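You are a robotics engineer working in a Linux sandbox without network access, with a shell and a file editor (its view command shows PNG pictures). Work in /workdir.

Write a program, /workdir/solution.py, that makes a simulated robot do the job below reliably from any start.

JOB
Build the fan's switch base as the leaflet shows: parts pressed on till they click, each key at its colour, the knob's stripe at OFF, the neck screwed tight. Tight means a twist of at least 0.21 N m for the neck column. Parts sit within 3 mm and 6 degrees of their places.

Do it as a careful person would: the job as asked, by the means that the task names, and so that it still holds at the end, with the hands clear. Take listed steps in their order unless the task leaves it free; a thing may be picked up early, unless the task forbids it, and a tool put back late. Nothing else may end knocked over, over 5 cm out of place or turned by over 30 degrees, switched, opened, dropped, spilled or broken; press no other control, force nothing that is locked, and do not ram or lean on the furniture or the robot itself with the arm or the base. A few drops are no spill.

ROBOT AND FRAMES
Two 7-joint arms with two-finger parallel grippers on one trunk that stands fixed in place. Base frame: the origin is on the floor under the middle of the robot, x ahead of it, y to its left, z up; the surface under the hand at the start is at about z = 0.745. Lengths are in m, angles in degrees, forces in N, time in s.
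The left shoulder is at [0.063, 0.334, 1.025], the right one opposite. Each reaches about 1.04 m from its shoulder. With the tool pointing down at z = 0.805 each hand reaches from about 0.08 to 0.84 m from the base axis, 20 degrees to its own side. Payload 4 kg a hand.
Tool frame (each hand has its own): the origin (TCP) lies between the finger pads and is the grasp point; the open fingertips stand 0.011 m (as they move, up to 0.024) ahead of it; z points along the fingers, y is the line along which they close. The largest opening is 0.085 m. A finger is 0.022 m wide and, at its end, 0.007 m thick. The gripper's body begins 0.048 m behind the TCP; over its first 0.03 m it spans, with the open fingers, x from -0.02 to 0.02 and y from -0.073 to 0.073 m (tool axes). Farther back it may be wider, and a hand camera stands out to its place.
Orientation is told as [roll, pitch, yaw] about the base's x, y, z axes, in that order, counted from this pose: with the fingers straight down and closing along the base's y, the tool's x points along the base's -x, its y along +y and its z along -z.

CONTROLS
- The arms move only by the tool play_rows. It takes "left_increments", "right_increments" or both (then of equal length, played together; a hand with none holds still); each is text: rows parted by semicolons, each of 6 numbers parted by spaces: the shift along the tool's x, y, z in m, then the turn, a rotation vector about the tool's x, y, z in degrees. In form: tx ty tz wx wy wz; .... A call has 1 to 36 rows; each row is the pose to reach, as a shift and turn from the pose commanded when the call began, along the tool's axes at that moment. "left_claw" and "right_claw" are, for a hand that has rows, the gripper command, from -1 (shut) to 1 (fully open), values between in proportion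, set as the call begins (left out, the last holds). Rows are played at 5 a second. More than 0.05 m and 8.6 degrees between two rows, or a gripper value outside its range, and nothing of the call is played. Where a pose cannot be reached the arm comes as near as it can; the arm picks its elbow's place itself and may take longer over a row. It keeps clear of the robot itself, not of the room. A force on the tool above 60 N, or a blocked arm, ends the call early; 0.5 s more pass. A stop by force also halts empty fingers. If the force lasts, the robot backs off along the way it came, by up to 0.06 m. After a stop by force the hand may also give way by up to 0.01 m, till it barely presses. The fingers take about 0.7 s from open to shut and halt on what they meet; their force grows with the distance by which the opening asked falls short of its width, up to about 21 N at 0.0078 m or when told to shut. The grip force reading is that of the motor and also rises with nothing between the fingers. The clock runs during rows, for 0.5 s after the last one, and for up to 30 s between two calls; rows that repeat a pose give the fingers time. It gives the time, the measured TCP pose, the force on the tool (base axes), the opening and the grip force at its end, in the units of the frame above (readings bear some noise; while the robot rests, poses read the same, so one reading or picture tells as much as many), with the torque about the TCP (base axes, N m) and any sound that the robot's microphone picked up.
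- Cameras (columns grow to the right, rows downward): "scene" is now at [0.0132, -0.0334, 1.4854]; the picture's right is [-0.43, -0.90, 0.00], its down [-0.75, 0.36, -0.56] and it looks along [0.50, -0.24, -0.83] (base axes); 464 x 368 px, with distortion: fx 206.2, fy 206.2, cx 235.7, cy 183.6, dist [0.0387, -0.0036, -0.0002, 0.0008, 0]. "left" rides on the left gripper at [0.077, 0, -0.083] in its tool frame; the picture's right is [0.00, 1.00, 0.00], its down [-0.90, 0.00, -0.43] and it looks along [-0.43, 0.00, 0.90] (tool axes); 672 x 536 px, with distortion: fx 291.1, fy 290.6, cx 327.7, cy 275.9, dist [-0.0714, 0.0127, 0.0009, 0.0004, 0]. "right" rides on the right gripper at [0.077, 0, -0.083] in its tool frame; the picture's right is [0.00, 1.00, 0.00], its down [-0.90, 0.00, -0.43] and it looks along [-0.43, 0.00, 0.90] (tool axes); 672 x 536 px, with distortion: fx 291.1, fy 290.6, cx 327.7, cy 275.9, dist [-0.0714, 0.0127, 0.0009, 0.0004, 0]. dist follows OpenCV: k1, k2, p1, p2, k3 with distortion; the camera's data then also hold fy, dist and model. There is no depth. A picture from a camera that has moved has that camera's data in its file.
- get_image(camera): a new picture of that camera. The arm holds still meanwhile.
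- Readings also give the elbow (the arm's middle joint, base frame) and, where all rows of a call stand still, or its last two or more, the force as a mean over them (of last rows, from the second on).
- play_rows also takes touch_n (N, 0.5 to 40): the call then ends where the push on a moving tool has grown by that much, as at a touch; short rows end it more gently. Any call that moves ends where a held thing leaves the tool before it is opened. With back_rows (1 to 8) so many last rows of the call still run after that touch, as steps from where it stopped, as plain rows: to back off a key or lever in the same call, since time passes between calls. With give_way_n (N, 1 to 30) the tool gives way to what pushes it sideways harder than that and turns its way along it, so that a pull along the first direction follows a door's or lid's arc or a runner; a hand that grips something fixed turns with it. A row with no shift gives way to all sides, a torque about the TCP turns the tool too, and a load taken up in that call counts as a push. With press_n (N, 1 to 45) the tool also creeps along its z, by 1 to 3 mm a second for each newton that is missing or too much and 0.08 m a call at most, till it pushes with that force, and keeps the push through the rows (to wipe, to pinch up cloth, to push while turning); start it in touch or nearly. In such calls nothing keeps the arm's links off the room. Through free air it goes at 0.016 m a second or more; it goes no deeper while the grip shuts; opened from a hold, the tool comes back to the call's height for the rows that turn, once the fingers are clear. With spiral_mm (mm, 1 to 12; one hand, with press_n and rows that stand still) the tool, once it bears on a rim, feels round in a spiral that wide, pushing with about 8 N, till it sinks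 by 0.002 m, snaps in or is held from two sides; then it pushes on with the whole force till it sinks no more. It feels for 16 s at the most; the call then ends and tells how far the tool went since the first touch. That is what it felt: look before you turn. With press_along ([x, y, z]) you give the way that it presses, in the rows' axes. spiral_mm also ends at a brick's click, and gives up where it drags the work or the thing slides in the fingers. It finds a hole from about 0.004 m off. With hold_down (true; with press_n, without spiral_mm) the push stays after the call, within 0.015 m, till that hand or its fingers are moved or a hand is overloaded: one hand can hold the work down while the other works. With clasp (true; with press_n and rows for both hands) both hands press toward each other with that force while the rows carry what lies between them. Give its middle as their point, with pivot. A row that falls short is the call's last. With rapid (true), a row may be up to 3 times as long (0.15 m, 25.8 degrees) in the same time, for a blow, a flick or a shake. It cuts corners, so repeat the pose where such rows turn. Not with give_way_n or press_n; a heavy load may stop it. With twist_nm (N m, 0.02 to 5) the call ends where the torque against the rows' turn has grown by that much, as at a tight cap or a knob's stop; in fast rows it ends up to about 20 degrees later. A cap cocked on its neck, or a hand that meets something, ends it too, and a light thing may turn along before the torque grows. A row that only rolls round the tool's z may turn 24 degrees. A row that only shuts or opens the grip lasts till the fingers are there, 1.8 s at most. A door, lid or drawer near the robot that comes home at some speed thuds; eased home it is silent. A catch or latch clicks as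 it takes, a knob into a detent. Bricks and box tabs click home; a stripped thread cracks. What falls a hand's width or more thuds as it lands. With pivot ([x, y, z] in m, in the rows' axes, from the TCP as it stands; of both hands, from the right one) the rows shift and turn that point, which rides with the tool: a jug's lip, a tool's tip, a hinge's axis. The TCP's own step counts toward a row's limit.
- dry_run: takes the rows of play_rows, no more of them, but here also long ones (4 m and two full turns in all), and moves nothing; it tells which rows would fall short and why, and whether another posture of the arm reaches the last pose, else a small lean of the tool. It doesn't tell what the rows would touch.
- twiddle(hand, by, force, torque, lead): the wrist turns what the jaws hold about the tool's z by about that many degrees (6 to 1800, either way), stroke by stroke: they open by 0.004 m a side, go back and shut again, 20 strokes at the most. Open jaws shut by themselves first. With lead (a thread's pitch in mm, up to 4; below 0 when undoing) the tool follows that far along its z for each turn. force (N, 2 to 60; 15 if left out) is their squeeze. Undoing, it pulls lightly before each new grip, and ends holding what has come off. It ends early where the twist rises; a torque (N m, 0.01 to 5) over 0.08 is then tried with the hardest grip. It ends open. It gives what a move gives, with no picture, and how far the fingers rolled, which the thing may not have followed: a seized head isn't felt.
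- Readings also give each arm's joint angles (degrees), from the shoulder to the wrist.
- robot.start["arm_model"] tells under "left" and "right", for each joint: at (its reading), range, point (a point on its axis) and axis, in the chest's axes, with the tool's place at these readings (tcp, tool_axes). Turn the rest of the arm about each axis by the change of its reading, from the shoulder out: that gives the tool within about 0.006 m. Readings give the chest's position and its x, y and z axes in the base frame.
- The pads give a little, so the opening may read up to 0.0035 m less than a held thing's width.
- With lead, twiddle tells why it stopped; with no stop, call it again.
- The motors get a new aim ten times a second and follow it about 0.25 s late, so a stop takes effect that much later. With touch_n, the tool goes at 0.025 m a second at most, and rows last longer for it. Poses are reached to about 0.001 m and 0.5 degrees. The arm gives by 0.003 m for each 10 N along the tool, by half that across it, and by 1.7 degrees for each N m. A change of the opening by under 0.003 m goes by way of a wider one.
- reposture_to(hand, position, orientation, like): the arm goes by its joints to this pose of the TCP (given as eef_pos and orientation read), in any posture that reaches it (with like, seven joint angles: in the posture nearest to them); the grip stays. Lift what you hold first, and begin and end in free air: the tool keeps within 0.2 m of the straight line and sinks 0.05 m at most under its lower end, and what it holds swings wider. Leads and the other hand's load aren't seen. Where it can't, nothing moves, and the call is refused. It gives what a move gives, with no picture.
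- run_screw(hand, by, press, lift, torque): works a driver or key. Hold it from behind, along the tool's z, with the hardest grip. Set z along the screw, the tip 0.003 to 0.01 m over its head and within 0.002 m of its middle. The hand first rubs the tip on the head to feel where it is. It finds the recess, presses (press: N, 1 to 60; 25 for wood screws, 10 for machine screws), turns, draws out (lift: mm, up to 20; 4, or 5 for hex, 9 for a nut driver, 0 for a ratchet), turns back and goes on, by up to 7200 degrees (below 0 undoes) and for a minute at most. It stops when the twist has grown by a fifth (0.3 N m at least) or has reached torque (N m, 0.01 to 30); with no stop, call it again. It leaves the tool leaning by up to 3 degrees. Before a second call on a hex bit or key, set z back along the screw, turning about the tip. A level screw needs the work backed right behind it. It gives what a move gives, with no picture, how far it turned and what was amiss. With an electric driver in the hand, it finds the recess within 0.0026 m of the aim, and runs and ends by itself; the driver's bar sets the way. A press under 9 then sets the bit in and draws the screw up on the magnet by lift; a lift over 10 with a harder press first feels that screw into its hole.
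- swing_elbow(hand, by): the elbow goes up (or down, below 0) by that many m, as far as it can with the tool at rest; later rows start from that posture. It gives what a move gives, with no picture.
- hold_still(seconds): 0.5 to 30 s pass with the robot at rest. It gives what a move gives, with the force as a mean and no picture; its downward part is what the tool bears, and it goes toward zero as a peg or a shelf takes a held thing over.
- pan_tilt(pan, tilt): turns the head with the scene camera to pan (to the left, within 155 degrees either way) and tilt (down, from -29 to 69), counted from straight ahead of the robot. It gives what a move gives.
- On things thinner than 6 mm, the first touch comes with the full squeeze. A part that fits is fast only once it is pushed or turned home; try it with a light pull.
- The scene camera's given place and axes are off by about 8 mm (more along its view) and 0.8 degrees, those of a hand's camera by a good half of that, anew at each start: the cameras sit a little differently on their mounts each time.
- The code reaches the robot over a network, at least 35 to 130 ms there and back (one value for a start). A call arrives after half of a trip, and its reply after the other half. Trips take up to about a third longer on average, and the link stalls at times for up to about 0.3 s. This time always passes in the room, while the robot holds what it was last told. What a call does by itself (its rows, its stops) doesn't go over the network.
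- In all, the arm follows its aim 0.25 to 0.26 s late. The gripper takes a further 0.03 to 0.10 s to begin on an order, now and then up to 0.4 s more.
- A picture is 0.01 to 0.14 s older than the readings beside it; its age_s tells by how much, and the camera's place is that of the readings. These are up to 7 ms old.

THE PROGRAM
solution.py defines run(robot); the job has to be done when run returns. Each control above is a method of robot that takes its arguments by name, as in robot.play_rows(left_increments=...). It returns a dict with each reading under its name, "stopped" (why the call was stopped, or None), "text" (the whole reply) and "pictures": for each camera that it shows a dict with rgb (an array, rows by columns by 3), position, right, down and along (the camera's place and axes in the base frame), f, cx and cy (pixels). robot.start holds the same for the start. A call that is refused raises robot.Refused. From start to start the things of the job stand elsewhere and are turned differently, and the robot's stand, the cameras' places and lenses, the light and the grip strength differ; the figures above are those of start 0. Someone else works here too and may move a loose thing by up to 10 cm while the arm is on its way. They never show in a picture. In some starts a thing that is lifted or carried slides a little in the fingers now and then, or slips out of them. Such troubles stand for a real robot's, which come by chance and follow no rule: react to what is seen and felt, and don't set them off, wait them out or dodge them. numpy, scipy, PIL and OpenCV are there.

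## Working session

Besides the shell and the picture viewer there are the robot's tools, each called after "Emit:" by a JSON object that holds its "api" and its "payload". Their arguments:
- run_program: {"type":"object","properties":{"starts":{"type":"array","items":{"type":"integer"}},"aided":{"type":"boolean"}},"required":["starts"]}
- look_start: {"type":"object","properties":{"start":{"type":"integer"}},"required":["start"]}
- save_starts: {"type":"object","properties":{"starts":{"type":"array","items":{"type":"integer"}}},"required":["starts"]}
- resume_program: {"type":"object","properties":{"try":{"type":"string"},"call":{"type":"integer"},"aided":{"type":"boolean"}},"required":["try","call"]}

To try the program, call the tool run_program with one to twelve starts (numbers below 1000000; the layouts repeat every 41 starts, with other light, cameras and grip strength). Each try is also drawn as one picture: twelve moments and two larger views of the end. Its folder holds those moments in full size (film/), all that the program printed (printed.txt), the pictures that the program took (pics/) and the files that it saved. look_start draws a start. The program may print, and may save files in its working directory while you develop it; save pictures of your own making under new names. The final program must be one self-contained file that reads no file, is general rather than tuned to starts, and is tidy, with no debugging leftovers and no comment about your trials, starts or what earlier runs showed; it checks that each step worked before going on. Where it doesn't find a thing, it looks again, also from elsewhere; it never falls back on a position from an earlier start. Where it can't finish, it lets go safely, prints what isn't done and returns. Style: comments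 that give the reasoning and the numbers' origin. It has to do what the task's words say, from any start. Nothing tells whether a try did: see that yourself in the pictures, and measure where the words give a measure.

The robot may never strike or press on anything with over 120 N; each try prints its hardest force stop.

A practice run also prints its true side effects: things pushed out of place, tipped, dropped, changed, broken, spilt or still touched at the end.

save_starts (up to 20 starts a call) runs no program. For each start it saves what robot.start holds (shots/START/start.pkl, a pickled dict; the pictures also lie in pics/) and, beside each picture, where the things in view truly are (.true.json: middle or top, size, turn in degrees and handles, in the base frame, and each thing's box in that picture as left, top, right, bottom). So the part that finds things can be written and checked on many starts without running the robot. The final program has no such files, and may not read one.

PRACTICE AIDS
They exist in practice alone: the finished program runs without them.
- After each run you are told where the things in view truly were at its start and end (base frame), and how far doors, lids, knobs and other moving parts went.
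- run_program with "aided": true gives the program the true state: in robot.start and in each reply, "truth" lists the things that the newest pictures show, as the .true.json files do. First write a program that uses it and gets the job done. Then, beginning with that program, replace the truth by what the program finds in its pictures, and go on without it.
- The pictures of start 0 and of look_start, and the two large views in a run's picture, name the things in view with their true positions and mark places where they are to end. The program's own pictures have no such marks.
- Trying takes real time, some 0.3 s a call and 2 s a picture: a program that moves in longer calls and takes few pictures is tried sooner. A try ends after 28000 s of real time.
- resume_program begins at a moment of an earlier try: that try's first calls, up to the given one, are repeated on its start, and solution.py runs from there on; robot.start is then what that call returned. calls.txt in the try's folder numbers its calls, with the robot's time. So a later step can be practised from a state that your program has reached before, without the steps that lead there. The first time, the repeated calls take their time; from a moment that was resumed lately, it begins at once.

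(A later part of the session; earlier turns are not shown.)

```bash
cd /workdir; cat src/40_scene* src/45_parts*
```

```text
# ----------------------------------------------------------------------------------------------
# Finding things: try many poses against the colours in the pictures, then fit the best to the edges
# ----------------------------------------------------------------------------------------------
AREA = np.array([[0.25, -0.9], [1.1, 0.3]])         # the part of the bench that the right arm can work on
REACH = 1.02                                        # and how far from its shoulder, measured level
UNSURE = 0.35                                       # the score of a pose that no picture shows
FOUND, SURE = 0.55, 0.7
CLOTH = ("yellow", "green")                         # the clothes that lie on the bench
UPRIGHT, OVERTURNED = np.eye(3), turn(EX, 180)
ON_SIDES = [turn(EX, 90), turn(EX, -90), turn(EY, 90), turn(EY, -90)]


class Thing:
    """Something on the bench. `rests` are the ways in which it can lie, `period` the turn about its
    own z after which it looks the same (0 if it is round)."""

    def __init__(self, name, shape, rests=(UPRIGHT,), period=360):
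        self.name, self.shape, self.rests, self.period = name, shape, rests, period
        self.T = None           # its pose, while it is known
        self.tint = shape.solids[0].tint
        self.carried = False    # once it has been, it may have dropped into the foot

    @property
    def middle(self):
        return apply(self.T, self.shape.middle)

    def resting(self, T):
        """The way of lying that this pose is nearest to. A round thing can lie on any line of its side."""
        up = T[2, :3]
        if self.period or abs(up[2]) > 0.7:
            return max([UPRIGHT, OVERTURNED] + ON_SIDES, key=lambda rest: rest[2] @ up)
        return align(up * [1, 1, 0], EZ)

    def likest(self, T, other):
        """Of the poses that look the same as T, the one nearest to the other."""
        spin, step = heading(T[:3, :3].T @ other[:3, 0]), self.period or 0.01
        return T @ pose(R=turn(EZ, step * round(spin / step)))

    def apart(self, T, lift=0.0):
        """How far its farthest corner, lifted so, is from where the pose T would have it."""
        return np.linalg.norm(apply(self.T, self.shape.rough) + lift - apply(T, self.shape.rough), axis=1).max()


def grid(low, high, cell):
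    return np.stack(np.meshgrid(*(np.arange(a, b, cell) for a, b in zip(low, high)), indexing="ij"), -1)


def at_height(xy, z):
    return np.concatenate([xy, np.broadcast_to(z, xy.shape[:-1])[..., None]], -1)


def place_all(poses, points):
    return points @ poses[:, :3, :3].transpose(0, 2, 1) + poses[:, None, :3, 3]


class Evidence:
    """What one picture says about one thing, given where the other things stand. Their pixels do
    not count against it, as they may hide it, nor for it if they are of its colour."""

    def __init__(self, view, thing, others):
        self.view, self.thing = view, thing
        cover = np.zeros(view.free.shape, np.uint8)
        for other in others:
            view.outline(apply(other.T, other.shape.corners), 2, cover)
        for other in others:
            alike = thing.tint == other.tint or other.shape is LEAFLET
            for piece in [other.shape] if alike else other.shape.solids + other.shape.marks:
                if alike or piece.tint in (thing.tint, "grey", None):
                    view.outline(apply(other.T, piece.corners), 2, cover, 2)
        self.usable, self.bare = view.free & (cover < 2), view.free & (cover == 0)
        # Round the thing there should be wood, cloth or another thing, and least of all its own colour.
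        odd = (255 - functools.reduce(np.maximum, map(view.tint, ("wood", "shade") + CLOTH))) // 2 * self.bare
        self.amiss = np.where(view.free, np.maximum(view.tint(thing.tint) * self.usable, odd), 50)

    def read(self, pixels, tint):
        """How well these pixels have the tint, and how far that is to be trusted (both 0 to 1)."""
        match = look_up(self.view.tint(tint), pixels) / 255 * look_up(self.usable, pixels)
        return match, np.maximum(look_up(self.bare, pixels), match)

    def weigh(self, poses):
        """For each pose: what speaks for it, and the share of it that the picture shows. The thing's
        colours inside its outline speak for it, anything amiss just outside against it."""
        view, shape = self.view, self.thing.shape
        points, normals, tints, shares = shape.paint
        sight = view.pose[:3, 3] - place_all(poses, shape.middle[None])[:, 0]
        facing = shares[(np.einsum("nij,ni->nj", poses[:, :3, :3], sight) @ SIGHTS.T).argmax(1)]
        pixels = view.project(place_all(poses, points))
        # An upright face mirrors the bench, and may look just like the shadow at its foot.
        mirrors = (poses[:, 2, :3] @ normals.T < 0.5) * look_up(view.tint("shade"), pixels) / 255
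        gain, shown = 0, 0
        for k in set(tints):
            match, trust = self.read(pixels[:, tints == k], list(TINTS)[k])
            match = np.maximum(match, 0.8 * mirrors[:, tints == k] * (self.thing.tint in ("dark", "brown")) * (trust == 1))
            gain += (facing[:, tints == k] * trust * (match - UNSURE)).sum(1)
            shown += (facing[:, tints == k] * trust).sum(1)
        corners = view.project(place_all(poses, shape.rough))
        ways = circle(1, n=16)
        hull = np.take_along_axis(corners, (corners @ ways.T).argmax(1)[..., None], 1)
        hull += ways * np.maximum(2.5, 0.15 * shape.radius * view.f / np.linalg.norm(sight, axis=1))[:, None, None]
        sides = np.roll(hull, -1, 1) - hull
        beyond = np.mean([look_up(self.amiss, hull + s * sides) for s in (0.17, 0.5, 0.83)], 0) / 255
        lengths = np.linalg.norm(sides, axis=2)
        framed = (facing * look_up(view.free, pixels)).sum(1)
        return gain - shown * (beyond * lengths).sum(1) / lengths.sum(1), 0.6 * shown + 0.4 * framed


def score(evidence, poses):
    """How well each pose agrees with all the pictures: about 0.9 for the true one."""
    middle = apply(poses[0], evidence[0].thing.shape.middle)
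    weights = np.array([1 / np.linalg.norm(e.view.pose[:3, 3] - middle) for e in evidence])
    gain, shown = np.tensordot(weights / weights.max(), np.array([e.weigh(poses) for e in evidence]), 1)
    return UNSURE + gain / (shown + 0.1)


class Scene:
    """What is known of the bench."""

    def __init__(self, foot, others):
        self.foot, self.things = foot, [foot] + others
        self.deck = 10 * MM                                     # the height of the foot's floor, later of its panel
        self.board = None
        self.cloth = np.zeros((0, 3))                           # points on the clothes
        self.bench, self.beyond = np.zeros((0, 2)), np.zeros((0, 2))     # points on bare wood, and off the bench

    def others(self, *left_out):
        return [thing for thing in self.things if thing.T is not None and thing not in left_out]

    def off_board(self, xy):
        """How far these points lie beyond the board's edge (below 0 on it), and the way out there."""
        if self.board is None:
            return np.ones(xy.shape[:-1]), np.broadcast_to(EX, xy.shape[:-1] + (3,))
        sides = BOARD.solids[0]
        beyond = apply(inv(self.board), at_height(xy, TABLE)) @ sides.normals[:4].T - sides.offsets[:4]
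        return beyond.max(-1), sides.normals[beyond.argmax(-1)] @ self.board[:3, :3].T

    def floor(self, xy, pad=0.0):
        return TABLE + BOARD_THICKNESS * (self.off_board(xy)[0] < pad)

    def support(self, thing, xy):
        """The height at which the thing would come to rest at these points."""
        if not thing.carried:
            return self.floor(xy)
        in_foot = np.abs(apply(inv(self.foot.T), at_height(xy, TABLE))[..., :2]) < FOOT_HULL.hi[:2]
        return np.where(in_foot.all(-1), self.foot.T[2, 3] + self.deck, self.floor(xy))

    def settle(self, thing, turns, xy):
        """The poses in which a thing, turned so, comes to rest with its middle over these points.
        With its middle just past the board's edge it leans from there down to the bench."""
        shape = thing.shape
        corners = (shape.corners - shape.middle) @ turns.transpose(0, 2, 1)
        height = -corners[..., 2].min(1)
        beyond, out = self.off_board(xy)
        along = np.einsum("nki,ni->nk", corners, out)
        along = np.where(corners[..., 2] < 3.2 * MM - height[:, None], along, 0)
        ahead, behind = along.max(1), -along.min(1)
        tilt = np.zeros(len(xy))
        for _ in range(4):
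            run = beyond + ahead * np.cos(tilt) - height * np.sin(tilt)
            tilt = np.arctan2(BOARD_THICKNESS, np.maximum(run, 0.011)) * (beyond > 0) * (beyond < behind)
        turns = Rotation.from_rotvec(np.cross(EZ, out) * tilt[:, None]).as_matrix() @ turns
        poses = np.tile(np.eye(4), (len(xy), 1, 1))
        poses[:, :3, :3], poses[:, :2, 3] = turns, xy - (turns @ shape.middle)[:, :2]
        poses[:, 2, 3] = self.support(thing, xy) - (turns[:, 2] @ shape.corners.T).min(1)
        return poses

    def seeds(self, thing, evidence, low, high):
        """The places where a patch of the thing's colour and size stands out."""
        size = np.sort(thing.shape.hi - thing.shape.lo)
        cell = np.clip(size[1] / 6, 0.003, 0.012)
        places = grid(low, high, cell)
        places = at_height(places, np.maximum(self.support(thing, places), TABLE + BOARD_THICKNESS) + size[0] / 2)
        match, trust = np.sum([e.read(e.view.project(places), thing.tint) for e in evidence], 0)
        plan, spot = (match / (trust + 0.3)).astype(np.float32), 0.3 * np.sqrt(size[1] * size[2]) / cell
        plan, long = cv2.GaussianBlur(plan, (0, 0), spot), int(4 * thing.shape.radius / cell) | 1
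        # Whatever runs on for twice the thing's length is a wall or an edge.
        plan -= np.maximum(*(cv2.morphologyEx(plan, cv2.MORPH_OPEN, np.ones(line)) for line in ((1, long), (long, 1))))
        plan *= np.linalg.norm(places[..., :2] - evidence[0].view.hand.shoulder[:2], axis=2) < REACH
        peaks = (plan == cv2.dilate(plan, np.ones((int(4 * spot) | 1,) * 2))) & (plan > max(0.04, 0.25 * plan.max()))
        return places[peaks][np.argsort(-plan[peaks])[:7]]

    def guesses(self, thing, evidence, seed):
        """The best poses round a seed, one for each way of lying and each sector of its heading."""
        shape, rng, kept = thing.shape, np.random.default_rng(0), []
        span = 3 if shape.radius > 0.04 else 2         # on a long thing the seed may lie far from the middle
        spots = seed[:2] + grid((-span, -span), (span + 1, span + 1), 1).reshape(-1, 2) * 0.16 * shape.radius
        for rest in thing.rests:
            period = thing.period if abs(rest[2, 2]) > 0.5 else 360
            for sector in range(0, max(period, 1), 90):
                yaws = np.arange(sector, sector + 90, 15) if period else np.zeros(1)
                kept.append([rest, np.c_[np.tile(spots, (len(yaws), 1)), np.repeat(yaws, len(spots))]])
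        for round_ in range(4):         # keep the better half, and look closer round each one's best
            rests = np.concatenate([np.tile(rest, (len(tries), 1, 1)) for rest, tries in kept])
            tries = np.concatenate([tries for _, tries in kept])
            poses = self.settle(thing, Rotation.from_rotvec(np.radians(tries[:, 2:]) * EZ).as_matrix() @ rests, tries[:, :2])
            scores = score(evidence, poses)
            best = sorted((i[scores[i].argmax()] for i in np.split(np.arange(len(tries)), len(kept))), key=lambda i: -scores[i])
            best = [i for i in best[:max(6, len(best) // 2)] if scores[i] > scores[best[0]] - 0.25]
            if scores[best[0]] < UNSURE:
                break
            scatter = np.array([0.1 * shape.radius, 0.1 * shape.radius, 7]) / 1.7 ** round_
            kept = [[rests[i], tries[i] + np.r_[np.zeros((1, 3)), rng.normal(size=(39, 3))] * scatter] for i in best]
        return [(scores[i], poses[i]) for i in best]

    def evidence(self, thing, views):
        return [Evidence(view, thing, self.others(thing)) for view in views]

    def search(self, thing, views, near=None, within=0.0):
        """The thing's best pose in these pictures and its score, or (None, 0)."""
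        evidence, found = self.evidence(thing, views), []
        low, high = AREA if near is None else (near[:2] - within - thing.shape.radius, near[:2] + within + thing.shape.radius)
        for seed in self.seeds(thing, evidence, low, high):
            showing = nearest(evidence, seed, thing.shape.radius)
            found += [(s, T, showing) for s, T in self.guesses(thing, showing, seed)] if showing else []
        if thing.T is not None and (showing := nearest(evidence, thing.middle, thing.shape.radius)):
            found.append((score(showing, thing.T[None])[0] + 0.05, thing.T, showing))
        found.sort(key=lambda f: -f[0])

        def polished(T, showing):
            T, edges = self.refine(thing, T, [e.view for e in showing], (6, 4, 3, 2, 1.5, 1.5)[2 * (thing.shape.radius < 0.05):])
            colour = score(showing, T[None])[0]
            return colour + 0.6 * edges + 0.03 * (T[2, 2] > 0.7), T, colour, showing        # in doubt, a thing stands upright

        fits = [polished(T, showing) for s, T, showing in found[:6] if s > max(found[0][0] - 0.15, UNSURE)]
        if not fits:
            return None, 0
        _, T, _, showing = max(fits, key=lambda f: f[0])
        if thing.period == 360:         # the other way round it has much the same outline
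            fits.append(polished(turned(T, turn(thing.resting(T)[2] @ T[:3, :3].T, 180), apply(T, thing.shape.middle)), showing))
        return max(fits, key=lambda f: f[0])[1:3]

    def find_leaflet(self, foot, views):
        """Its lower edge is a line as long as the sheet with wood before it and paper behind."""
        best = (0.25, None)
        for yaw in range(-30, 31, 2):
            frame = pose(np.r_[foot.T[:2, 3], TABLE], foot.T[:3, :3] @ turn(EZ, yaw))
            places = apply(frame, at_height(grid((-0.5, 0.06), (0.5, 0.36), 0.004), 0.0))
            seen = [(view, view.project(places)) for view in views]
            count = sum(view.shows(pixels) for view, pixels in seen) + 0.1
            wood, paper = (sum(look_up(view.tint(tint), pixels) / 255 * view.shows(pixels) for view, pixels in seen) / count
                           for tint in ("wood", "white"))
            edge = (wood[:, :-3] * paper[:, 3:]).astype(np.float32)
            line = 3 * cv2.blur(edge, (1, 105), borderType=cv2.BORDER_CONSTANT) - 2 * cv2.blur(edge, (1, 125), borderType=cv2.BORDER_CONSTANT)
            i, j = np.unravel_index(line.argmax(), line.shape)
            best = max(best, (line[i, j], pose(places[i, j + 2], frame[:3, :3])), key=lambda b: b[0])
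        if best[1] is not None:
            return fit(LEAFLET, best[1], views, (8, 5, 3, 2), (10, 5, 0, 0, 0, 2), axes=best[1][:3, :3])[0]

    def map_bench(self, views):
        """Tell bare wood from cloth and from the void beyond the bench's edges."""
        places = at_height(grid(AREA[0] - 0.05, AREA[1] + 0.15, 0.01), TABLE + BOARD_THICKNESS / 2)
        wood, cloth, count = np.zeros((3,) + places.shape[:2])
        for view in views:
            cover = np.zeros(view.free.shape, np.uint8)
            for thing in self.others():
                view.outline(apply(thing.T, thing.shape.corners), 4, cover)
            pixels = view.project(places)
            seen = look_up(view.free & (cover == 0), pixels)
            wood += seen * look_up(view.tint("wood"), pixels) / 255
            cloth += seen * np.max([look_up(view.tint(tint), pixels) for tint in CLOTH], 0) / 255
            count += seen
        disc = cv2.getStructuringElement(cv2.MORPH_ELLIPSE, (3, 3))
        odd = cv2.morphologyEx((wood < 0.6 * count).astype(np.uint8), cv2.MORPH_OPEN, disc) > 0
        self.bench, self.beyond = places[::2, ::2, :2][(~odd & (count > 0))[::2, ::2]], places[odd][:, :2]
        # A heap of cloth is up to 0.11 m high, and no steeper than about 50 degrees from its rim.
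        heap = cv2.morphologyEx((cloth > 0.5 * count).astype(np.uint8), cv2.MORPH_OPEN, disc)
        inward = 0.01 * cv2.distanceTransform(heap, cv2.DIST_L2, 3)
        self.cloth = at_height(places[..., :2], TABLE + np.minimum(0.005 + 1.2 * inward, 0.11))[heap > 0]

    def hiding(self, thing, T, *left_out):
        """The things near enough to hide some of this one."""
        return [(other.shape, other.T) for other in self.others(thing, *left_out)
                if np.linalg.norm(other.middle - T[:3, 3]) < other.shape.radius + thing.shape.radius + 0.05]

    def refine(self, thing, T, views, reaches, doubt=(3, 3, 1, 2, 2, 10)):
        return fit(thing.shape, T, views, reaches, doubt, self.hiding(thing, T))

    def measure(self, thing, T, views):
        """The last word on a pose. If the thing lies flat, its height and tilt are known better than
        pictures can tell; otherwise (on the board's edge, on cloth) they are fitted too."""
        loose, share = self.refine(thing, T, views, (3, 2, 1.5, 1.5), (3, 3, 3, 5, 5, 10) if views[1:] else (3, 3, 1, 2, 2, 10))
        middle = apply(loose, thing.shape.middle)
        flat = self.settle(thing, (align(loose[:3, :3] @ thing.resting(loose)[2], EZ) @ loose[:3, :3])[None], middle[None, :2])[0]
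        if angle(flat[2, :3], thing.resting(loose)[2]) < 0.1:
            flat, flat_share = self.refine(thing, flat, views, (3, 2, 1.5, 1.5), (3, 3, 0, 0, 0, 10))
            if flat_share > share - 0.08 - 0.17 * (angle(flat[2, :3], loose[2, :3]) < 10):
                return flat
        return loose


def nearest(evidence, place, radius, count=4):
    """The pictures that show this place best."""
    around = at_height(place[:2] + circle(0.7 * radius, n=8), place[2])
    worth = [e.view.shows(e.view.project(around)).mean() / np.linalg.norm(e.view.pose[:3, 3] - place) for e in evidence]
    return [evidence[i] for i in np.argsort(worth)[::-1][:count] if worth[i] > 0.3 * max(worth)]


# ----------------------------------------------------------------------------------------------
# The parts: where they go, and by which faces they can be held
# ----------------------------------------------------------------------------------------------
class Grip:
    """Two opposite upright faces (mm), `width` apart along the heading `across` and `length` long,
    from z0 up to z1. `ledge` says that they stand on something that the fingertips must stay above."""

    def __init__(self, across, width, length, z0, z1, at=(0, 0), ledge=False):
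        self.across, self.width = across, width * MM
        self.centre = np.r_[at, (z0 + z1) / 2] * MM
        self.face = np.array([(0, y * length, z * (z1 - z0)) for y, z in grid((-0.45, -0.45), (0.5, 0.5), 0.1).reshape(-1, 2)]) * MM
        self.ample = min(22 / length, 1) * min(22 / (z1 - z0), 1)       # the share of the face that a pad can cover
        self.lowest = (z0 + 1.2) * MM if ledge else -1.0


class Part(Thing):
    """`seat` is its place in the foot (mm). `catch` is how far above that it first meets something if
    it comes down beside its place, `lowest` how near to its underside the fingertips may come
    there, and `button` where shut fingers can press it home (None if it has no click)."""

    def __init__(self, name, shape, rests, period, grips, seat, catch, lowest, button):
        super().__init__(name, shape, rests, period)
        self.grips, self.seat, self.catch, self.lowest = grips, np.array(seat) * MM, catch * MM, lowest * MM
        self.button = None if button is None else np.array(button) * MM

    def holds(self):
        """(grip, closing direction) for all ways to close on it; a round grip (across None) has many."""
        level = heading(np.cross(self.T[2, :3], EZ))
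        return [(grip, turn(EZ, across)) for grip in self.grips
                for across in (level + np.arange(0, 180, 15) if grip.across is None else [grip.across])]

    def seats(self):
        """Its poses in the foot's frame that all count as right."""
        return [pose(self.seat, turn(EZ, yaw)) for yaw in range(0, 360, self.period or 30)]


def make_parts():
    """The parts in the leaflet's order. The keys' places are read from the panel later."""
    upright, lying = [UPRIGHT], ON_SIDES[:1]
    inside = [
        Part("weight", WEIGHT, upright + ON_SIDES[2:3], 180, [Grip(0, 36, 70, 0, 22), Grip(90, 70, 36, 0, 22)], (-46, 26, 10), 19, 5, None),
        Part("capacitor", CAPACITOR, upright + lying, 180, [Grip(0, 36, 13, 0, 19), Grip(90, 13, 36, 0, 19)], (0, -2, 10), 6, 7.5, (0, 0, 18.7)),
        Part("switch block", BLOCK, upright + ON_SIDES[:2], 360, [Grip(90, 20, 60, 0, 18), Grip(0, 43, 9, 18, 34, (0, -3), True)],
             (0, -42, 10), 6, 7.5, (14.5, -3, 41)),
        Part("timer", TIMER, upright + ON_SIDES, 360, [Grip(0, 48, 40, 0, 21), Grip(90, 40, 48, 0, 21)], (52, 20, 10), 6, 7.5, (4, 0, 40.5)),
        Part("panel", PANEL, upright, 360, [Grip(None, 38, 8, 8.8, 21, (0, 40), True)], (0, 0, 30), 26, 10, None),
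        Part("neck", NECK, upright + lying, 0, [Grip(None, 30, 8, 24, 52)], (0, 40, 51), 11, 28, None)]
    keys = [Part(f"{colour} key", shape, upright + lying + ON_SIDES[2:3], 180, [Grip(90, 28, 23, 0, 13), Grip(0, 23, 28, 0, 13)],
                 (0, -45, 44), 7, 2, (0, 0, 14)) for colour, shape in KEYS.items()]
    outside = [Part("knob", KNOB, upright, 360, [Grip(None, 32, 8, 0, 16)], (56, 20, 41), 9.5, 3, (0, 0, 16.5)),
               Part("lens", LENS, upright + lying, 0, [Grip(None, 16, 6, 0, 11)], (-52, 20, 39), 6, 2, (0, 0, 15))]
    return inside, keys, outside
```

```bash
cd /workdir; cat src/50_hand*
```

```text
# ----------------------------------------------------------------------------------------------
# The arms
# ----------------------------------------------------------------------------------------------
CAMERA_AT = np.array([0.0769, 0, -0.0831])      # the hand camera's told place, in tool axes
CAMERA_AIM = unit(np.array([-0.1, 0, 1.0]))     # the middle of the part of its picture that the fingers leave free

# A rack's frame stands at the bench's right front corner. This is its top corner as seen from the foot's
# place (m, base axes); from there its post goes down and its bar back. The arm touches it at 0.09 m.
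RACK, OFF_RACK = np.array([-0.434, -0.316, 1.28]), 0.13


class Trouble(Exception):
    """A step did not go as planned; the caller looks again or gives up."""


class Hand:
    """One arm: its readings, what it can reach, and its moves in base coordinates."""

    def __init__(self, robot, name, readings):
        self.robot, self.name, self.readings = robot, name, readings
        self.aim = self.pose                # rows count from the commanded pose, so it is kept here
        self.heard = ""
        self.load = None                    # the part in the fingers
        self.held_at = np.eye(4)            # its pose in tool axes
        self.mount_error, self.wood = np.eye(4), None
        self.rack = np.array([0.28, -0.596, RACK[2]])       # as near as it can stand, till the foot is found
        model = robot.start["arm_model"][name]
        chest = pose(readings["chest position"], np.array(readings["chest axes"]).T)
        self.links = apply(chest, model["point"]), np.array(model["axis"]) @ chest[:3, :3].T, np.radians(model["at"])
        self.tool, self.limits = chest @ pose(model["tcp"], np.array(model["tool_axes"]).T), np.radians(model["range"])
        self.shoulder, elbow, wrist = self.links[0][1::2]
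        self.upper_arm, self.forearm = np.linalg.norm(elbow - self.shoulder), np.linalg.norm(wrist - elbow)
        self.wrist_length = np.linalg.norm(self.tool[:3, 3] - wrist)
        self.roll_zero = 0.0
        sign = np.sign(np.dot(model["axis"][6], model["tool_axes"][2]))
        self.roll_zero = sign * model["at"][6] - self.wrist_angles(self.pose, swivel_of(self.links[0]))[1]

    def reading(self, key):
        return np.array(self.readings[f"{self.name}_{key}"], float)

    @property
    def pose(self):
        R = Rotation.from_euler("xyz", self.reading("orientation"), degrees=True).as_matrix()
        return pose(self.reading("eef_pos"), R @ TOOL_DOWN)

    @property
    def width(self):
        return float(self.reading("width"))

    # --- what the arm can reach ---
    def to_wrist(self, T):
        return T[:3, 3] - self.wrist_length * T[:3, 2] - self.shoulder

    def elbow(self, T, swivel):
        """Where the elbow is, from the shoulder, with the tool at T."""
        line = self.to_wrist(T)
        length, out = min(np.linalg.norm(line), self.upper_arm + self.forearm - MM), unit(line)
        along = (self.upper_arm ** 2 - self.forearm ** 2 + length ** 2) / (2 * length)
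        up = unit(EZ - out[2] * out)
        return along * out + np.sqrt(max(self.upper_arm ** 2 - along ** 2, 0)) * (turn(out, swivel) @ up if swivel else up)

    def wrist_angles(self, T, swivel=0.0):
        """The bend and the roll of the wrist with the tool at T. Bent backward, it could only get there
        by way of straight; then just the sideways part of the bend counts."""
        line, elbow = self.to_wrist(T), self.elbow(T, swivel)
        forearm, hinge = np.array([line - elbow, np.cross(elbow, line)]) @ T[:3, :3]
        bend = angle(forearm, EZ) if np.cross(hinge, forearm)[2] > 0 else abs(90 - angle(hinge, EZ))
        return bend, (self.roll_zero + 270 - heading(forearm)) % 360 - 180

    def off_rack(self, *corners):
        """How far the line through these corners of the arm keeps from the rack."""
        points = np.linspace(corners[:-1], corners[1:], 8).reshape(-1, 3) - self.rack
        points[:, ::2] = np.maximum(points[:, ::2], 0)
        return np.linalg.norm(points, axis=1).min()

    def reaches(self, T, spare=1.0):
        """The wrist bends to 117 degrees and rolls to 175, and swings wildly when it is nearly
        straight. Goals keep well inside that; poses on the way (`spare` 0) only just."""
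        line = self.to_wrist(T)
        if not 0.26 + 0.02 * spare < np.linalg.norm(line) < self.upper_arm + self.forearm - 0.003 - 0.005 * spare:
            return False
        if line[1] < -0.1 and self.off_rack(self.shoulder, self.shoulder + self.elbow(T, -15), self.shoulder + line, T[:3, 3]) < OFF_RACK:
            return False
        bend, roll = self.wrist_angles(T)
        return 5 + 4 * spare < bend < 113 - 5 * spare and abs(roll) < 168 - 10 * spare

    def drawn_in(self, T):
        """T, moved level toward the shoulder as far as it must be for the arm to reach it."""
        line = self.to_wrist(T)
        most = np.sqrt(max((self.upper_arm + self.forearm - 0.006) ** 2 - line[2] ** 2, 0))
        return shifted(T, -unit(line * [1, 1, 0]) * max(np.linalg.norm(line[:2]) - most, 0))

    def straight_way(self, A, B):
        """Poses a row apart from A to B, rolling the way round that the wrist allows; None if the
        arm cannot follow them."""
        twist = heading(A[:3, :3].T @ align(B[:3, 2], A[:3, 2]) @ B[:3, 0])
        twist += 360 * round((self.wrist_angles(B)[1] - self.wrist_angles(A)[1] - twist) / 360)
        poses = [self.drawn_in(T) for T in between(A, B, 0.04, twist)]
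        rolls = [self.wrist_angles(T)[1] for T in [A] + poses]
        if all(self.reaches(T, 0) for T in poses[2:]) and np.abs(np.diff(rolls)).max() < 60:
            return poses

    def way(self, A, B):
        """The straight way, or else one through an upright pose at half reach, where the wrist is well bent."""
        if poses := self.straight_way(A, B):
            return poses
        middle = np.r_[self.shoulder[:2] + 0.56 * unit((A + B)[:2, 3] / 2 - self.shoulder[:2]), max(A[2, 3], B[2, 3]) + 0.03]
        for via in sorted((pose(middle, tool_axes(yaw)) for yaw in range(0, 360, 45)), key=lambda T: gap(A, T) + gap(T, B)):
            if (first := self.straight_way(A, via)) and (second := self.straight_way(via, B)):
                return first + second

    # --- where the elbow goes ---
    def chain(self, joints):
        """For these joint angles: the tool's pose, its Jacobian, and a point on each joint's axis."""
        moved, points, axes = np.eye(4), [], []
        for point, axis, zero, joint in zip(*self.links, joints):
            points.append(apply(moved, point))
            axes.append(moved[:3, :3] @ axis)
            moved = moved @ turned(np.eye(4), turn(axis, np.degrees(joint - zero)), point)
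        T = moved @ self.tool
        return T, np.c_[np.cross(axes, T[:3, 3] - points), axes].T, np.array(points)

    def follow(self, joints, goal):
        """The joint angles after a short move. The arm takes the least joint motion that will do."""
        for _ in range(2):
            T, J, _ = self.chain(joints)
            miss = np.r_[(goal - T)[:3, 3], rotvec(goal[:3, :3] @ T[:3, :3].T)]
            joints = joints + J.T @ np.linalg.solve(J @ J.T + 1e-4 * np.eye(6), miss)
        return joints

    def swung(self, joints, degrees):
        """The joint angles with the elbow swung round and the tool where it is."""
        T, J, points = self.chain(joints)
        idle = np.linalg.svd(J)[2][6]
        return self.follow(joints + idle * np.radians(degrees) / (J[3:, :3] @ idle[:3] @ unit(points[5] - points[1])), T)

    def strain(self, joints, poses):
        """How badly the arm would fare along these poses: near the rack, near a joint's stop, and with
        its elbow far from the top at the end, which the reach and the roll were worked out for."""
        worst = 0
        for T in poses:
            joints = self.follow(joints, T)
            points, to_stop = self.chain(joints)[2], np.degrees(np.abs(joints[:, None] - self.limits).min())
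            worst = max(worst, 500 * (OFF_RACK - self.off_rack(*points[1::2], T[:3, 3])), (5 - to_stop) / 2)
        return worst + max(abs(swivel_of(points)) - 22, 0) / 4

    def set_elbow_for(self, poses):
        """The elbow drifts as the wrist rolls. Where that would end badly, swing it the other way first,
        in steps so small that the tool stays put."""
        now = np.radians(self.reading("joint angles"))
        least, best = self.strain(now, poses), []
        for way in (-12, 12):
            steps = [now]
            while len(steps) < min(least, 5):
                steps.append(self.swung(steps[-1], way))
                if (strain := self.strain(steps[-1], poses) + len(steps) - 1) < least:
                    least, best = strain, steps[1:]
        if least > 15:
            raise Trouble("the rack is in the way")
        for joints in best:
            self.call("reposture_to", hand=self.name, position=self.reading("eef_pos").tolist(),
                      orientation=self.reading("orientation").tolist(), like=np.degrees(joints).tolist())
            self.aim = self.pose

    # --- calls ---
    def call(self, control, **arguments):
        try:
            reply = getattr(self.robot, control)(**arguments)
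        except self.robot.Refused as refusal:
            raise Trouble(f"{control} was refused: {refusal}") from None
        self.readings.update({k: v for k, v in reply.items() if k not in ("pictures", "text", "stopped")})
        self.heard += " " + (reply.get("heard") or "")
        return reply

    def play(self, poses, opening=None, **options):
        """One call of play_rows through these poses. Gives the reason if it was stopped."""
        steps = [inv(self.aim) @ T for T in poses]
        options[f"{self.name}_increments"] = ";".join(
            " ".join(f"{v:.5f}" for v in np.r_[S[:3, 3], np.degrees(rotvec(S[:3, :3]))]) for S in steps)
        if opening is not None:
            options[f"{self.name}_claw"] = float(np.clip(2 * opening / OPEN - 1, -1, 1))
        stopped = self.call("play_rows", **options)["stopped"]
        miss = inv(poses[-1]) @ self.pose
        if stopped and "on the row's line" in stopped:
            line = unit(poses[-1][:3, 3] - self.aim[:3, 3])
            self.aim = shifted(self.aim, line * (line @ (self.pose - self.aim)[:3, 3]))
        elif stopped or "press_n" in options or np.linalg.norm(miss[:3, 3]) > 3 * MM:
            self.aim = self.pose
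        else:   # Each move lands some 0.7 mm off; only what stays over several is a wrong idea of the aim.
            self.aim = poses[-1] @ nudged(np.eye(4), 0.25 * np.r_[miss[:3, 3], rotvec(miss[:3, :3])], np.zeros(3))
        if self.load and (self.width < 0.004 or "left the tool" in (stopped or "")):
            self.load.T, self.load = self.pose @ self.held_at, None
            raise Trouble("it slipped out of the fingers")
        return stopped

    def move(self, poses, opening=None):
        """Go through these poses in free air."""
        for first in range(0, len(poses), 35):
            rows = poses[first:first + 35]
            stopped = self.play([halfway(self.aim, rows[0])] + rows, opening)       # half a row, to set off gently
            if stopped or gap(self.pose, rows[-1]) > 0.008:
                raise Trouble(f"the arm did not get where it should ({stopped or 'out of reach'})")

    def slide(self, by, step=0.02):
        self.move([self.drawn_in(T) for T in between(self.aim, shifted(self.aim, by), step)])

    def feel(self, by, force, step):
        """Move straight till the push has grown by `force`. The arm stops 0.25 s late, which adds
        about 2 N for each mm of `step`."""
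        return self.play(between(self.aim, shifted(self.aim, by), max(step, np.linalg.norm(by) / 35)), touch_n=force)

    def set_opening(self, opening):
        self.play([self.aim], opening)

    def let_go(self, opening):
        self.load.T, self.load = self.pose @ self.held_at, None
        self.set_opening(opening)

    def picture(self):
        view = View(self.call("get_image", camera=self.name)["pictures"][self.name], self)
        fingers, links, body = gripper(round(self.width / MM))
        own = [apply(self.pose, solid.corners * [1, side, 1]) for solid in fingers + links + body[:1] for side in (1, -1)]
        view.leave_out(own, 3 if self.mount_error[:3, 3].any() else 20)
        view.past_fingers = view.free
        if self.load:
            view.leave_out([apply(self.pose @ self.held_at, self.load.shape.corners)], 8)
        return view


def swivel_of(points):
    """How far (degrees) an arm's elbow is swung from straight above the line from shoulder to wrist."""
    line, elbow = unit(points[5] - points[1]), points[3] - points[1]
    up = unit(EZ - line[2] * line)
    return np.degrees(np.arctan2(np.cross(line, up) @ elbow, up @ elbow))


def gap(A, B):
    """How far apart two poses are: the way that a point 0.1 m from them has to go, at the most."""
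    return np.linalg.norm(A[:3, 3] - B[:3, 3]) + 0.1 * np.linalg.norm(rotvec(A[:3, :3].T @ B[:3, :3]))


def halfway(A, B):
    return pose((A + B)[:3, 3] / 2, A[:3, :3] @ cv2.Rodrigues(rotvec(A[:3, :3].T @ B[:3, :3]) / 2)[0])


def between(A, B, step, twist=None):
    """Rows, a `step` and 8 degrees apart at the most, along the straight line from A to B. The tool's
    z swings over while it rolls by `twist`."""
    swing = align(A[:3, 2], B[:3, 2])
    twist = heading(A[:3, :3].T @ swing.T @ B[:3, 0]) if twist is None else twist
    count = max(np.linalg.norm(B[:3, 3] - A[:3, 3]) / step, np.hypot(twist, angle(A[:3, 2], B[:3, 2])) / 8, 0.5)
    return [pose(A[:3, 3] + s * (B - A)[:3, 3], cv2.Rodrigues(s * rotvec(swing))[0] @ A[:3, :3] @ turn(EZ, s * twist))
            for s in np.linspace(0, 1, int(np.ceil(count - 0.01)) + 1)[1:]]


def tool_axes(yaw, fingers=-EZ):
    """The tool's axes with the fingers along this direction; seen from the camera they lie toward `yaw`."""
    return align(-EZ, fingers) @ turn(EZ, yaw) @ TOOL_DOWN


def leaning(toward, degrees):
    """The direction that leans from straight down by `degrees` toward a heading."""
    return turn(EZ, toward) @ turn(EY, -degrees) @ -EZ


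def viewing(place, distance, R):
    """The tool's pose, with the axes R, from which its camera sees this place from this distance."""
    return pose(place - R @ (CAMERA_AT + distance * CAMERA_AIM), R)
```

```bash
cd /workdir; cat src/60_plan*
```

```text
# ----------------------------------------------------------------------------------------------
# Planning: room for the hand, routes, viewpoints and grasps
# ----------------------------------------------------------------------------------------------
SOFT = 0.015            # cloth gives way, so the hand may come this much closer to it than to hard things


@functools.lru_cache(maxsize=None)
def gripper_planes(opening_mm, links=True):
    solids = [solid for group in gripper(opening_mm)[::1 if links else 2] for solid in group]
    corners = np.vstack([solid.corners * [1, side, 1] for solid in solids for side in (1, -1)])
    return np.vstack([s.normals for s in solids]).T.astype(np.float32), np.concatenate([s.offsets for s in solids]), corners


def hand_distance(T, opening, points, links=True):
    """How far the hand at T keeps from the nearest of these points; 0.03 m stands for any more."""
    q = apply(inv(T), points)
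    q[:, 1] = np.abs(q[:, 1])
    q = q[(q[:, 2] < 0.055) & (q[:, 1] < 0.11) & (np.abs(q[:, 0] - 0.02) < 0.11)].astype(np.float32)
    normals, offsets, _ = gripper_planes(round(opening / MM), links)
    return (q @ normals - offsets).reshape(len(q), len(offsets) // 6, 6).max(2).min(initial=0.03)


class Room:
    """The obstacles of a scene, but for the things `left_out`, as points."""

    def __init__(self, scene, *left_out):
        self.scene = scene
        points = np.vstack([apply(thing.T, thing.shape.cloud) for thing in scene.others(*left_out)] + [np.zeros((0, 3))])
        points = points[np.argsort(-points[:, 2])]          # the hand comes from above: keep the top of each 2.5 mm column
        self.points = points[np.unique(np.round(points[:, :2] / 0.0025) @ [1, 4096], return_index=True)[1]]

    def beside(self, T, opening):
        """The hand's distance from the things on the bench."""
        return min(hand_distance(T, opening, self.points), hand_distance(T, opening, self.scene.cloth) + SOFT)

    def above(self, points):
        return (points[:, 2] - self.scene.floor(points[:, :2], 3 * MM)).min()

    def under(self, T, opening):
        """The hand's height above the bench and the board."""
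        return self.above(apply(T, gripper_planes(round(opening / MM))[2]))

    def around(self, shape, T):
        """A carried part's distance from the things on the bench."""
        q = apply(inv(T), np.vstack([self.points, self.scene.cloth - SOFT * EZ]))
        return shape.distance(q[np.linalg.norm(q - shape.middle, axis=1) < shape.radius + 0.03]).min(initial=0.03)

    def free(self, T, opening, load=None, held_at=None):
        room = min(self.beside(T, opening), self.under(T, opening))
        if load:
            room = min(room, self.around(load.shape, T @ held_at), self.above(apply(T @ held_at, load.shape.rough)))
        return room


def route(hand, room, goal, opening):
    """Rows from the hand's aim to the goal: the straight way, lifted where it has to be to keep 22 mm
    from everything. A carried part stays low like this, and cannot fall far."""
    start, way = hand.aim, hand.way(hand.aim, goal)
    if way is None:
        raise Trouble("the arm has no way to there")
    way = [start] + way

    def free(T):
        return room.free(T, opening, hand.load, hand.held_at)

    def raised(T, z):
        return hand.drawn_in(shifted(T, EZ * (z - T[2, 3])))

    ends, heights = [(T, free(T)) for T in (start, goal)], []
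    for T in way:
        wanted = min([0.022] + [max(own, 0) + 0.25 * gap(T, end) - 0.002 for end, own in ends])
        heights.append(next((z for z in T[2, 3] + np.arange(0, 0.35, 0.01) if free(raised(T, z)) >= wanted or T is start), None))
    if None in heights:
        raise Trouble("the way is blocked")
    needs = np.where(np.array(heights) > [T[2, 3] for T in way], heights, 0)
    needs = np.maximum(needs, np.maximum(np.r_[needs[1:], 0], np.r_[0, needs[:-1]]))       # rise a row early, sink a row late
    needs = np.minimum(np.maximum.accumulate(needs), np.maximum.accumulate(needs[::-1])[::-1])
    corners = [start] + [raised(T, max(z, T[2, 3])) for T, z in zip(way, needs)] + [goal]
    rows = []
    for A, B in zip(corners, corners[1:]):      # the arm rounds corners off, the less the slower it goes
        rows += between(A, B, 0.045 if np.linalg.norm((B - A)[:2, 3]) > 0.01 else 0.02) if gap(A, B) > 0.1 * MM else []
    return rows[:-1] + [halfway(([start] + rows)[-2], goal), goal] if rows else [goal]


def viewpoint(hand, scene, place, size, sight, left_out=()):
    """A tool pose from which the camera sees what is within `size` of a place from near by, as far as
    may be along `sight`."""
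    room, near = Room(scene, hand.load), max(0.17, 2.1 * size)
    around = np.vstack([at_height(place[:2] + circle(0.4 * min(size, 0.05), n=6), place[2]), place])
    options = []
    for fingers in [-EZ] + [leaning(toward, lean) for toward in range(0, 360, 30) for lean in (15, 30, 45)]:
        for yaw in range(0, 360, 30):
            R = tool_axes(yaw, fingers)
            cost = angle(R @ CAMERA_AIM, sight) / 15 + np.arccos(np.clip((np.sum(R * hand.aim[:3, :3]) - 1) / 2, -1, 1))
            options += [(cost + 5 * (far - 1), viewing(place, near * far, R)) for far in (1, 1.25, 1.6, 2.1)]
    best, least = None, np.inf
    for cost, T in sorted(options, key=lambda option: option[0]):
        if cost < least and hand.reaches(T, 3) and room.free(T, hand.width if hand.load else OPEN, hand.load, hand.held_at) > 0.022:
            eye = apply(T, CAMERA_AT)
            hidden = [other.shape.blocks(apply(inv(other.T), around), apply(inv(other.T), eye)) for other in scene.others(*left_out)]
            cost += 3 * max(np.any(hidden + [np.zeros(len(around), bool)], 0).sum() - 1, 0)
            if cost < least and hand.way(hand.aim, T):
                best, least = T, cost
    if best is None:
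        raise Trouble("no place to look from")
    return best


class Grasp:
    """A way to take a part: the tool's pose in the part's frame, and where the part is then to go.
    That is its seat (in the foot's frame), or else a `rest` on the bench for a better grasp."""

    def __init__(self, grip, tool, cost, seat=None, rest=UPRIGHT, skew=0):
        self.grip, self.tool, self.cost, self.seat, self.rest, self.skew = grip, tool, cost, seat, rest, skew
        self.opening = OPEN

    def at(self, T):
        return T @ self.tool

    def way_up(self, T):
        """The direction nearest to straight up in which the open fingers can leave the part."""
        closing = self.at(T)[:3, 1]
        return unit(EZ - closing[2] * closing)


PAD_SHIFTS = grid((-8, -10), (8.1, 15), 1.0).reshape(-1, 2) * MM        # along the tool's x and z, from a face's centre


def pad_places(scene, part, grip, axes, R, rest=None):
    """Where the pads can lie on a grip's faces with the tool's axes R (in the part's frame), as
    (cost, tool pose). The fingertips stay off the bench. Put down in a `rest`, the part should
    meet the bench before they do, or at least be let go from no more than 5 mm above it."""
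    face = grip.face @ axes.T @ R
    covered = (np.abs(face[:, 0] - PAD_SHIFTS[:, :1]) < 0.011) & (np.abs(PAD_SHIFTS[:, 1:] - face[:, 2] - 0.016) < 0.016)
    hold = np.minimum(covered.mean(1) / grip.ample, 0.85)
    lever = np.abs(covered @ grip.face[:, 1]) / np.maximum(covered.sum(1), 1)
    cost = 6 * (0.85 - hold) + 200 * lever + 60 * np.abs(PAD_SHIFTS[:, 0]) + 5 * PAD_SHIFTS[:, 1]
    tips = grip.centre + PAD_SHIFTS @ R[:, ::2].T
    corners = tips[:, None] + rectangle(-0.011, 0.011, -grip.width / 2 - 0.014, grip.width / 2 + 0.014) @ R[:, :2].T
    lying = apply(part.T, corners)
    good = (hold > 0.25) & ((lying[..., 2] - scene.floor(lying[..., :2], 3 * MM)).min(1) > 1.7 * MM)
    good &= corners[..., 2].min(1) >= max(grip.lowest, part.lowest if rest is None else -1) - 1e-6
    if rest is not None:
        beneath = (part.shape.corners @ rest[2]).min() - (corners @ rest[2]).min(1)
        good, cost = good & (beneath < 5 * MM), cost + 600 * np.maximum(beneath + 1.5 * MM, 0)
    places = []
    while good.any() and len(places) < 4:       # the best, and three that are shallower
        i = np.flatnonzero(good)[cost[good].argmin()]
        places.append((cost[i], pose(tips[i] - fingertip(grip.width) * R[:, 2], R)))
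        good &= PAD_SHIFTS[:, 1] < PAD_SHIFTS[i, 1] - 1.5 * MM
    return places


def grasps(hand, scene, part, foot, skews):
    """All grasps that the arm reaches, with a cost that does not yet know of obstacles. Only with the
    fingers straight down the part can it go to its seat. A part that has fallen over, or is so far
    off that the hand must lean, is first put down near by. A `skew` turns the fingers off its faces."""
    up, present = part.T[2, :3], part.resting(part.T)
    for (grip, axes), lean, skew in itertools.product(part.holds(), [-64, -52, -8, 8, 52, 64, *range(-180, 180, 15)], skews):
        closing, fingers = turn(up, skew) @ axes[:, 0], turn(up, skew) @ turn(axes[:, 0], lean) @ -EZ
        slant = angle(fingers, -up)
        for side in (1, -1) if slant < 65 else ():
            R = np.c_[np.cross(side * closing, fingers), side * closing, fingers]
            rough = part.T @ pose(grip.centre - 0.02 * fingers, R)
            if not hand.reaches(shifted(rough, 0.01 * unit(-hand.to_wrist(rough))), 0):
                continue
            bend, roll = hand.wrist_angles(rough)
            cost = slant / 60 + abs(skew) / 8 + max(20 - bend, 0) / 5 + abs(roll - hand.wrist_angles(hand.aim)[1]) / 400
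            if part.shape is PANEL:         # closed across the hub's offset, the panel would swing down in the fingers
                cost += 6 * closing[0] ** 2
            if lean == skew == 0:
                for (extra, tool), seat in itertools.product(pad_places(scene, part, grip, axes, R), part.seats()):
                    if hand.reaches(part.T @ tool) and hand.reaches(shifted(foot @ seat @ tool, EZ * (part.catch + 0.008))):
                        yield Grasp(grip, tool, cost + extra + abs(hand.wrist_angles(foot @ seat @ tool)[1] - roll) / 400, seat=seat)
            better = turn(closing, -90 * np.sign(lean)) if present is OVERTURNED else UPRIGHT       # a quarter turn at a time
            for rest, delay in {0: (better, 5), int(present is not better): (present, 5 if present is better else 14)}.values():
                if angle(rest @ fingers, -EZ) < 65 and (rest is present or not skew):
                    for extra, tool in pad_places(scene, part, grip, axes, R, rest):
                        hand_low = (apply(tool, gripper_planes(round(grip.width / MM))[2]) @ rest[2]).min()
                        if hand.reaches(part.T @ tool) and hand_low > (part.shape.corners @ rest[2]).min() - 5 * MM:
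                            yield Grasp(grip, tool, cost + extra + delay + angle(rest @ fingers, -EZ) / 60, rest=rest, skew=skew)


def crowding(room, ample):
    """What it costs to have this little room; below a fifth of `ample` it is out of the question."""
    return 8 * max(1 - room / ample, 0) ** 2 if room > 0.2 * ample else np.inf


def room_to_take(room, part, grasp, opening):
    T, up = grasp.at(part.T), grasp.way_up(part.T)
    own = hand_distance(grasp.tool, opening, part.shape.cloud, links=False)
    if own < 0.5 * MM or room.under(T, opening) < 1.2 * MM:
        return -1.0
    return min(room.beside(shifted(T, up * h), opening) for h in (0, 0.015))


def choose_grasp(hand, scene, part, foot):
    """The grasp with the best hold and the most room, at the part and at its seat. Narrower fingers
    need less room, but a better aim. Skewed grasps are weighed only if the square ones are poor, and
    one that may brush a neighbour (the hand's model is a little too big) only if there is no other."""
    room, best, lowest = Room(scene, part), None, np.inf
    square = (0,), {16: 0, 10: 0.4, 6: 1.5, 4: 3}
    skewed = (-30, -22, -15, -8, -4, 4, 8, 15, 22, 30), {45: 0, 35: 0.2, 25: 0.4, 16: 1}
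    for (skews, spares), slack, poor in ((square, 0, 0), (skewed, 0, 11), (square, 0.004, 99), (skewed, 0.004, 99)):
        for grasp in sorted(grasps(hand, scene, part, foot, skews), key=lambda grasp: grasp.cost) if lowest > poor else ():
            cost = grasp.cost
            if cost < lowest and grasp.seat is not None:
                cost += crowding(room.beside(foot @ grasp.seat @ grasp.tool, grasp.grip.width + 0.004) + 0.001, 0.003)
            for spare, extra in spares.items():
                opening = min(grasp.grip.width + spare * MM, OPEN)
                if cost + extra < lowest:
                    total = cost + extra + crowding(room_to_take(room, part, grasp, opening) + slack, 0.006)
                    if total < lowest and hand.way(hand.aim, grasp.at(part.T)):
                        best, lowest, grasp.opening = grasp, total, opening
    if best is None:
        raise Trouble(f"no way to take the {part.name}")
    return best


def choose_rest(hand, scene, part, rest):
    """The tool's pose for putting the held part down on a free, flat spot where the hand reaches it
    without leaning. A lying part is laid so that the hand can come at it aslant from its top end."""
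    room, start, opening = Room(scene, part), hand.aim, hand.width + 0.012
    spots = scene.bench[np.abs(np.linalg.norm(scene.bench - hand.shoulder[:2], axis=1) - 0.53) < 0.14 - part.shape.radius / 3]
    flat = np.abs(scene.off_board(spots)[0]) - np.linalg.norm((part.shape.rough - part.shape.middle)[:, :2], axis=1).max()
    space = cKDTree(np.vstack([room.points[:, :2], scene.cloth[:, :2], scene.beyond])).query(spots)[0] - part.shape.radius
    edge = np.where(scene.off_board(spots)[0] > 0, 0.04, 0.015) - flat       # beside the board the fingers need room from it
    cost = 40 * np.maximum(0.06 - space, 0) + 40 * np.maximum(edge, 0) + 3 * np.linalg.norm(spots - start[:2, 3], axis=1)
    good = (flat > 0.012 - part.shape.radius / 4) & (space > 0.02 - part.shape.radius / 5)
    turns = Rotation.from_rotvec(np.radians(np.arange(0, 360, 15))[:, None] * EZ).as_matrix() @ rest

    def can_be_stood_up(T):
        toward = heading(-T[:3, 2])
        tools = [pose(apply(T, part.shape.middle) - 0.012 * leaning(toward, lean), tool_axes(toward + roll, leaning(toward, lean)))
                 for lean, roll in ((30, 0), (60, 180))]
        return all(hand.reaches(tool, 2) and room.beside(tool, OPEN) > 0.008 and room.under(tool, OPEN) > -0.006 for tool in tools)

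    for spot in spots[good][np.argsort(cost[good])][:200]:
        poses = scene.settle(part, turns, np.tile(spot, (len(turns), 1)))
        for T in sorted(poses, key=lambda T: gap(T @ inv(hand.held_at), start)):
            tool, side = T @ inv(hand.held_at), scene.off_board(apply(T, part.shape.rough)[:, :2])[0]
            beneath = max(scene.floor(spot) - apply(tool, gripper_planes(round(opening / MM))[2])[:, 2].min(), 0)
            tool = shifted(tool, EZ * beneath)
            if (min(side.max(), -side.min()) < -0.005 and hand.reaches(tool, 2) and (rest is UPRIGHT or can_be_stood_up(T))
                    and room.under(tool, opening) > -0.1 * MM and room.beside(tool, opening) > 0.008
                    and room.around(part.shape, T) > 0.015 and hand.way(start, tool)):
                return tool
    raise Trouble(f"no room to put the {part.name} down")
```

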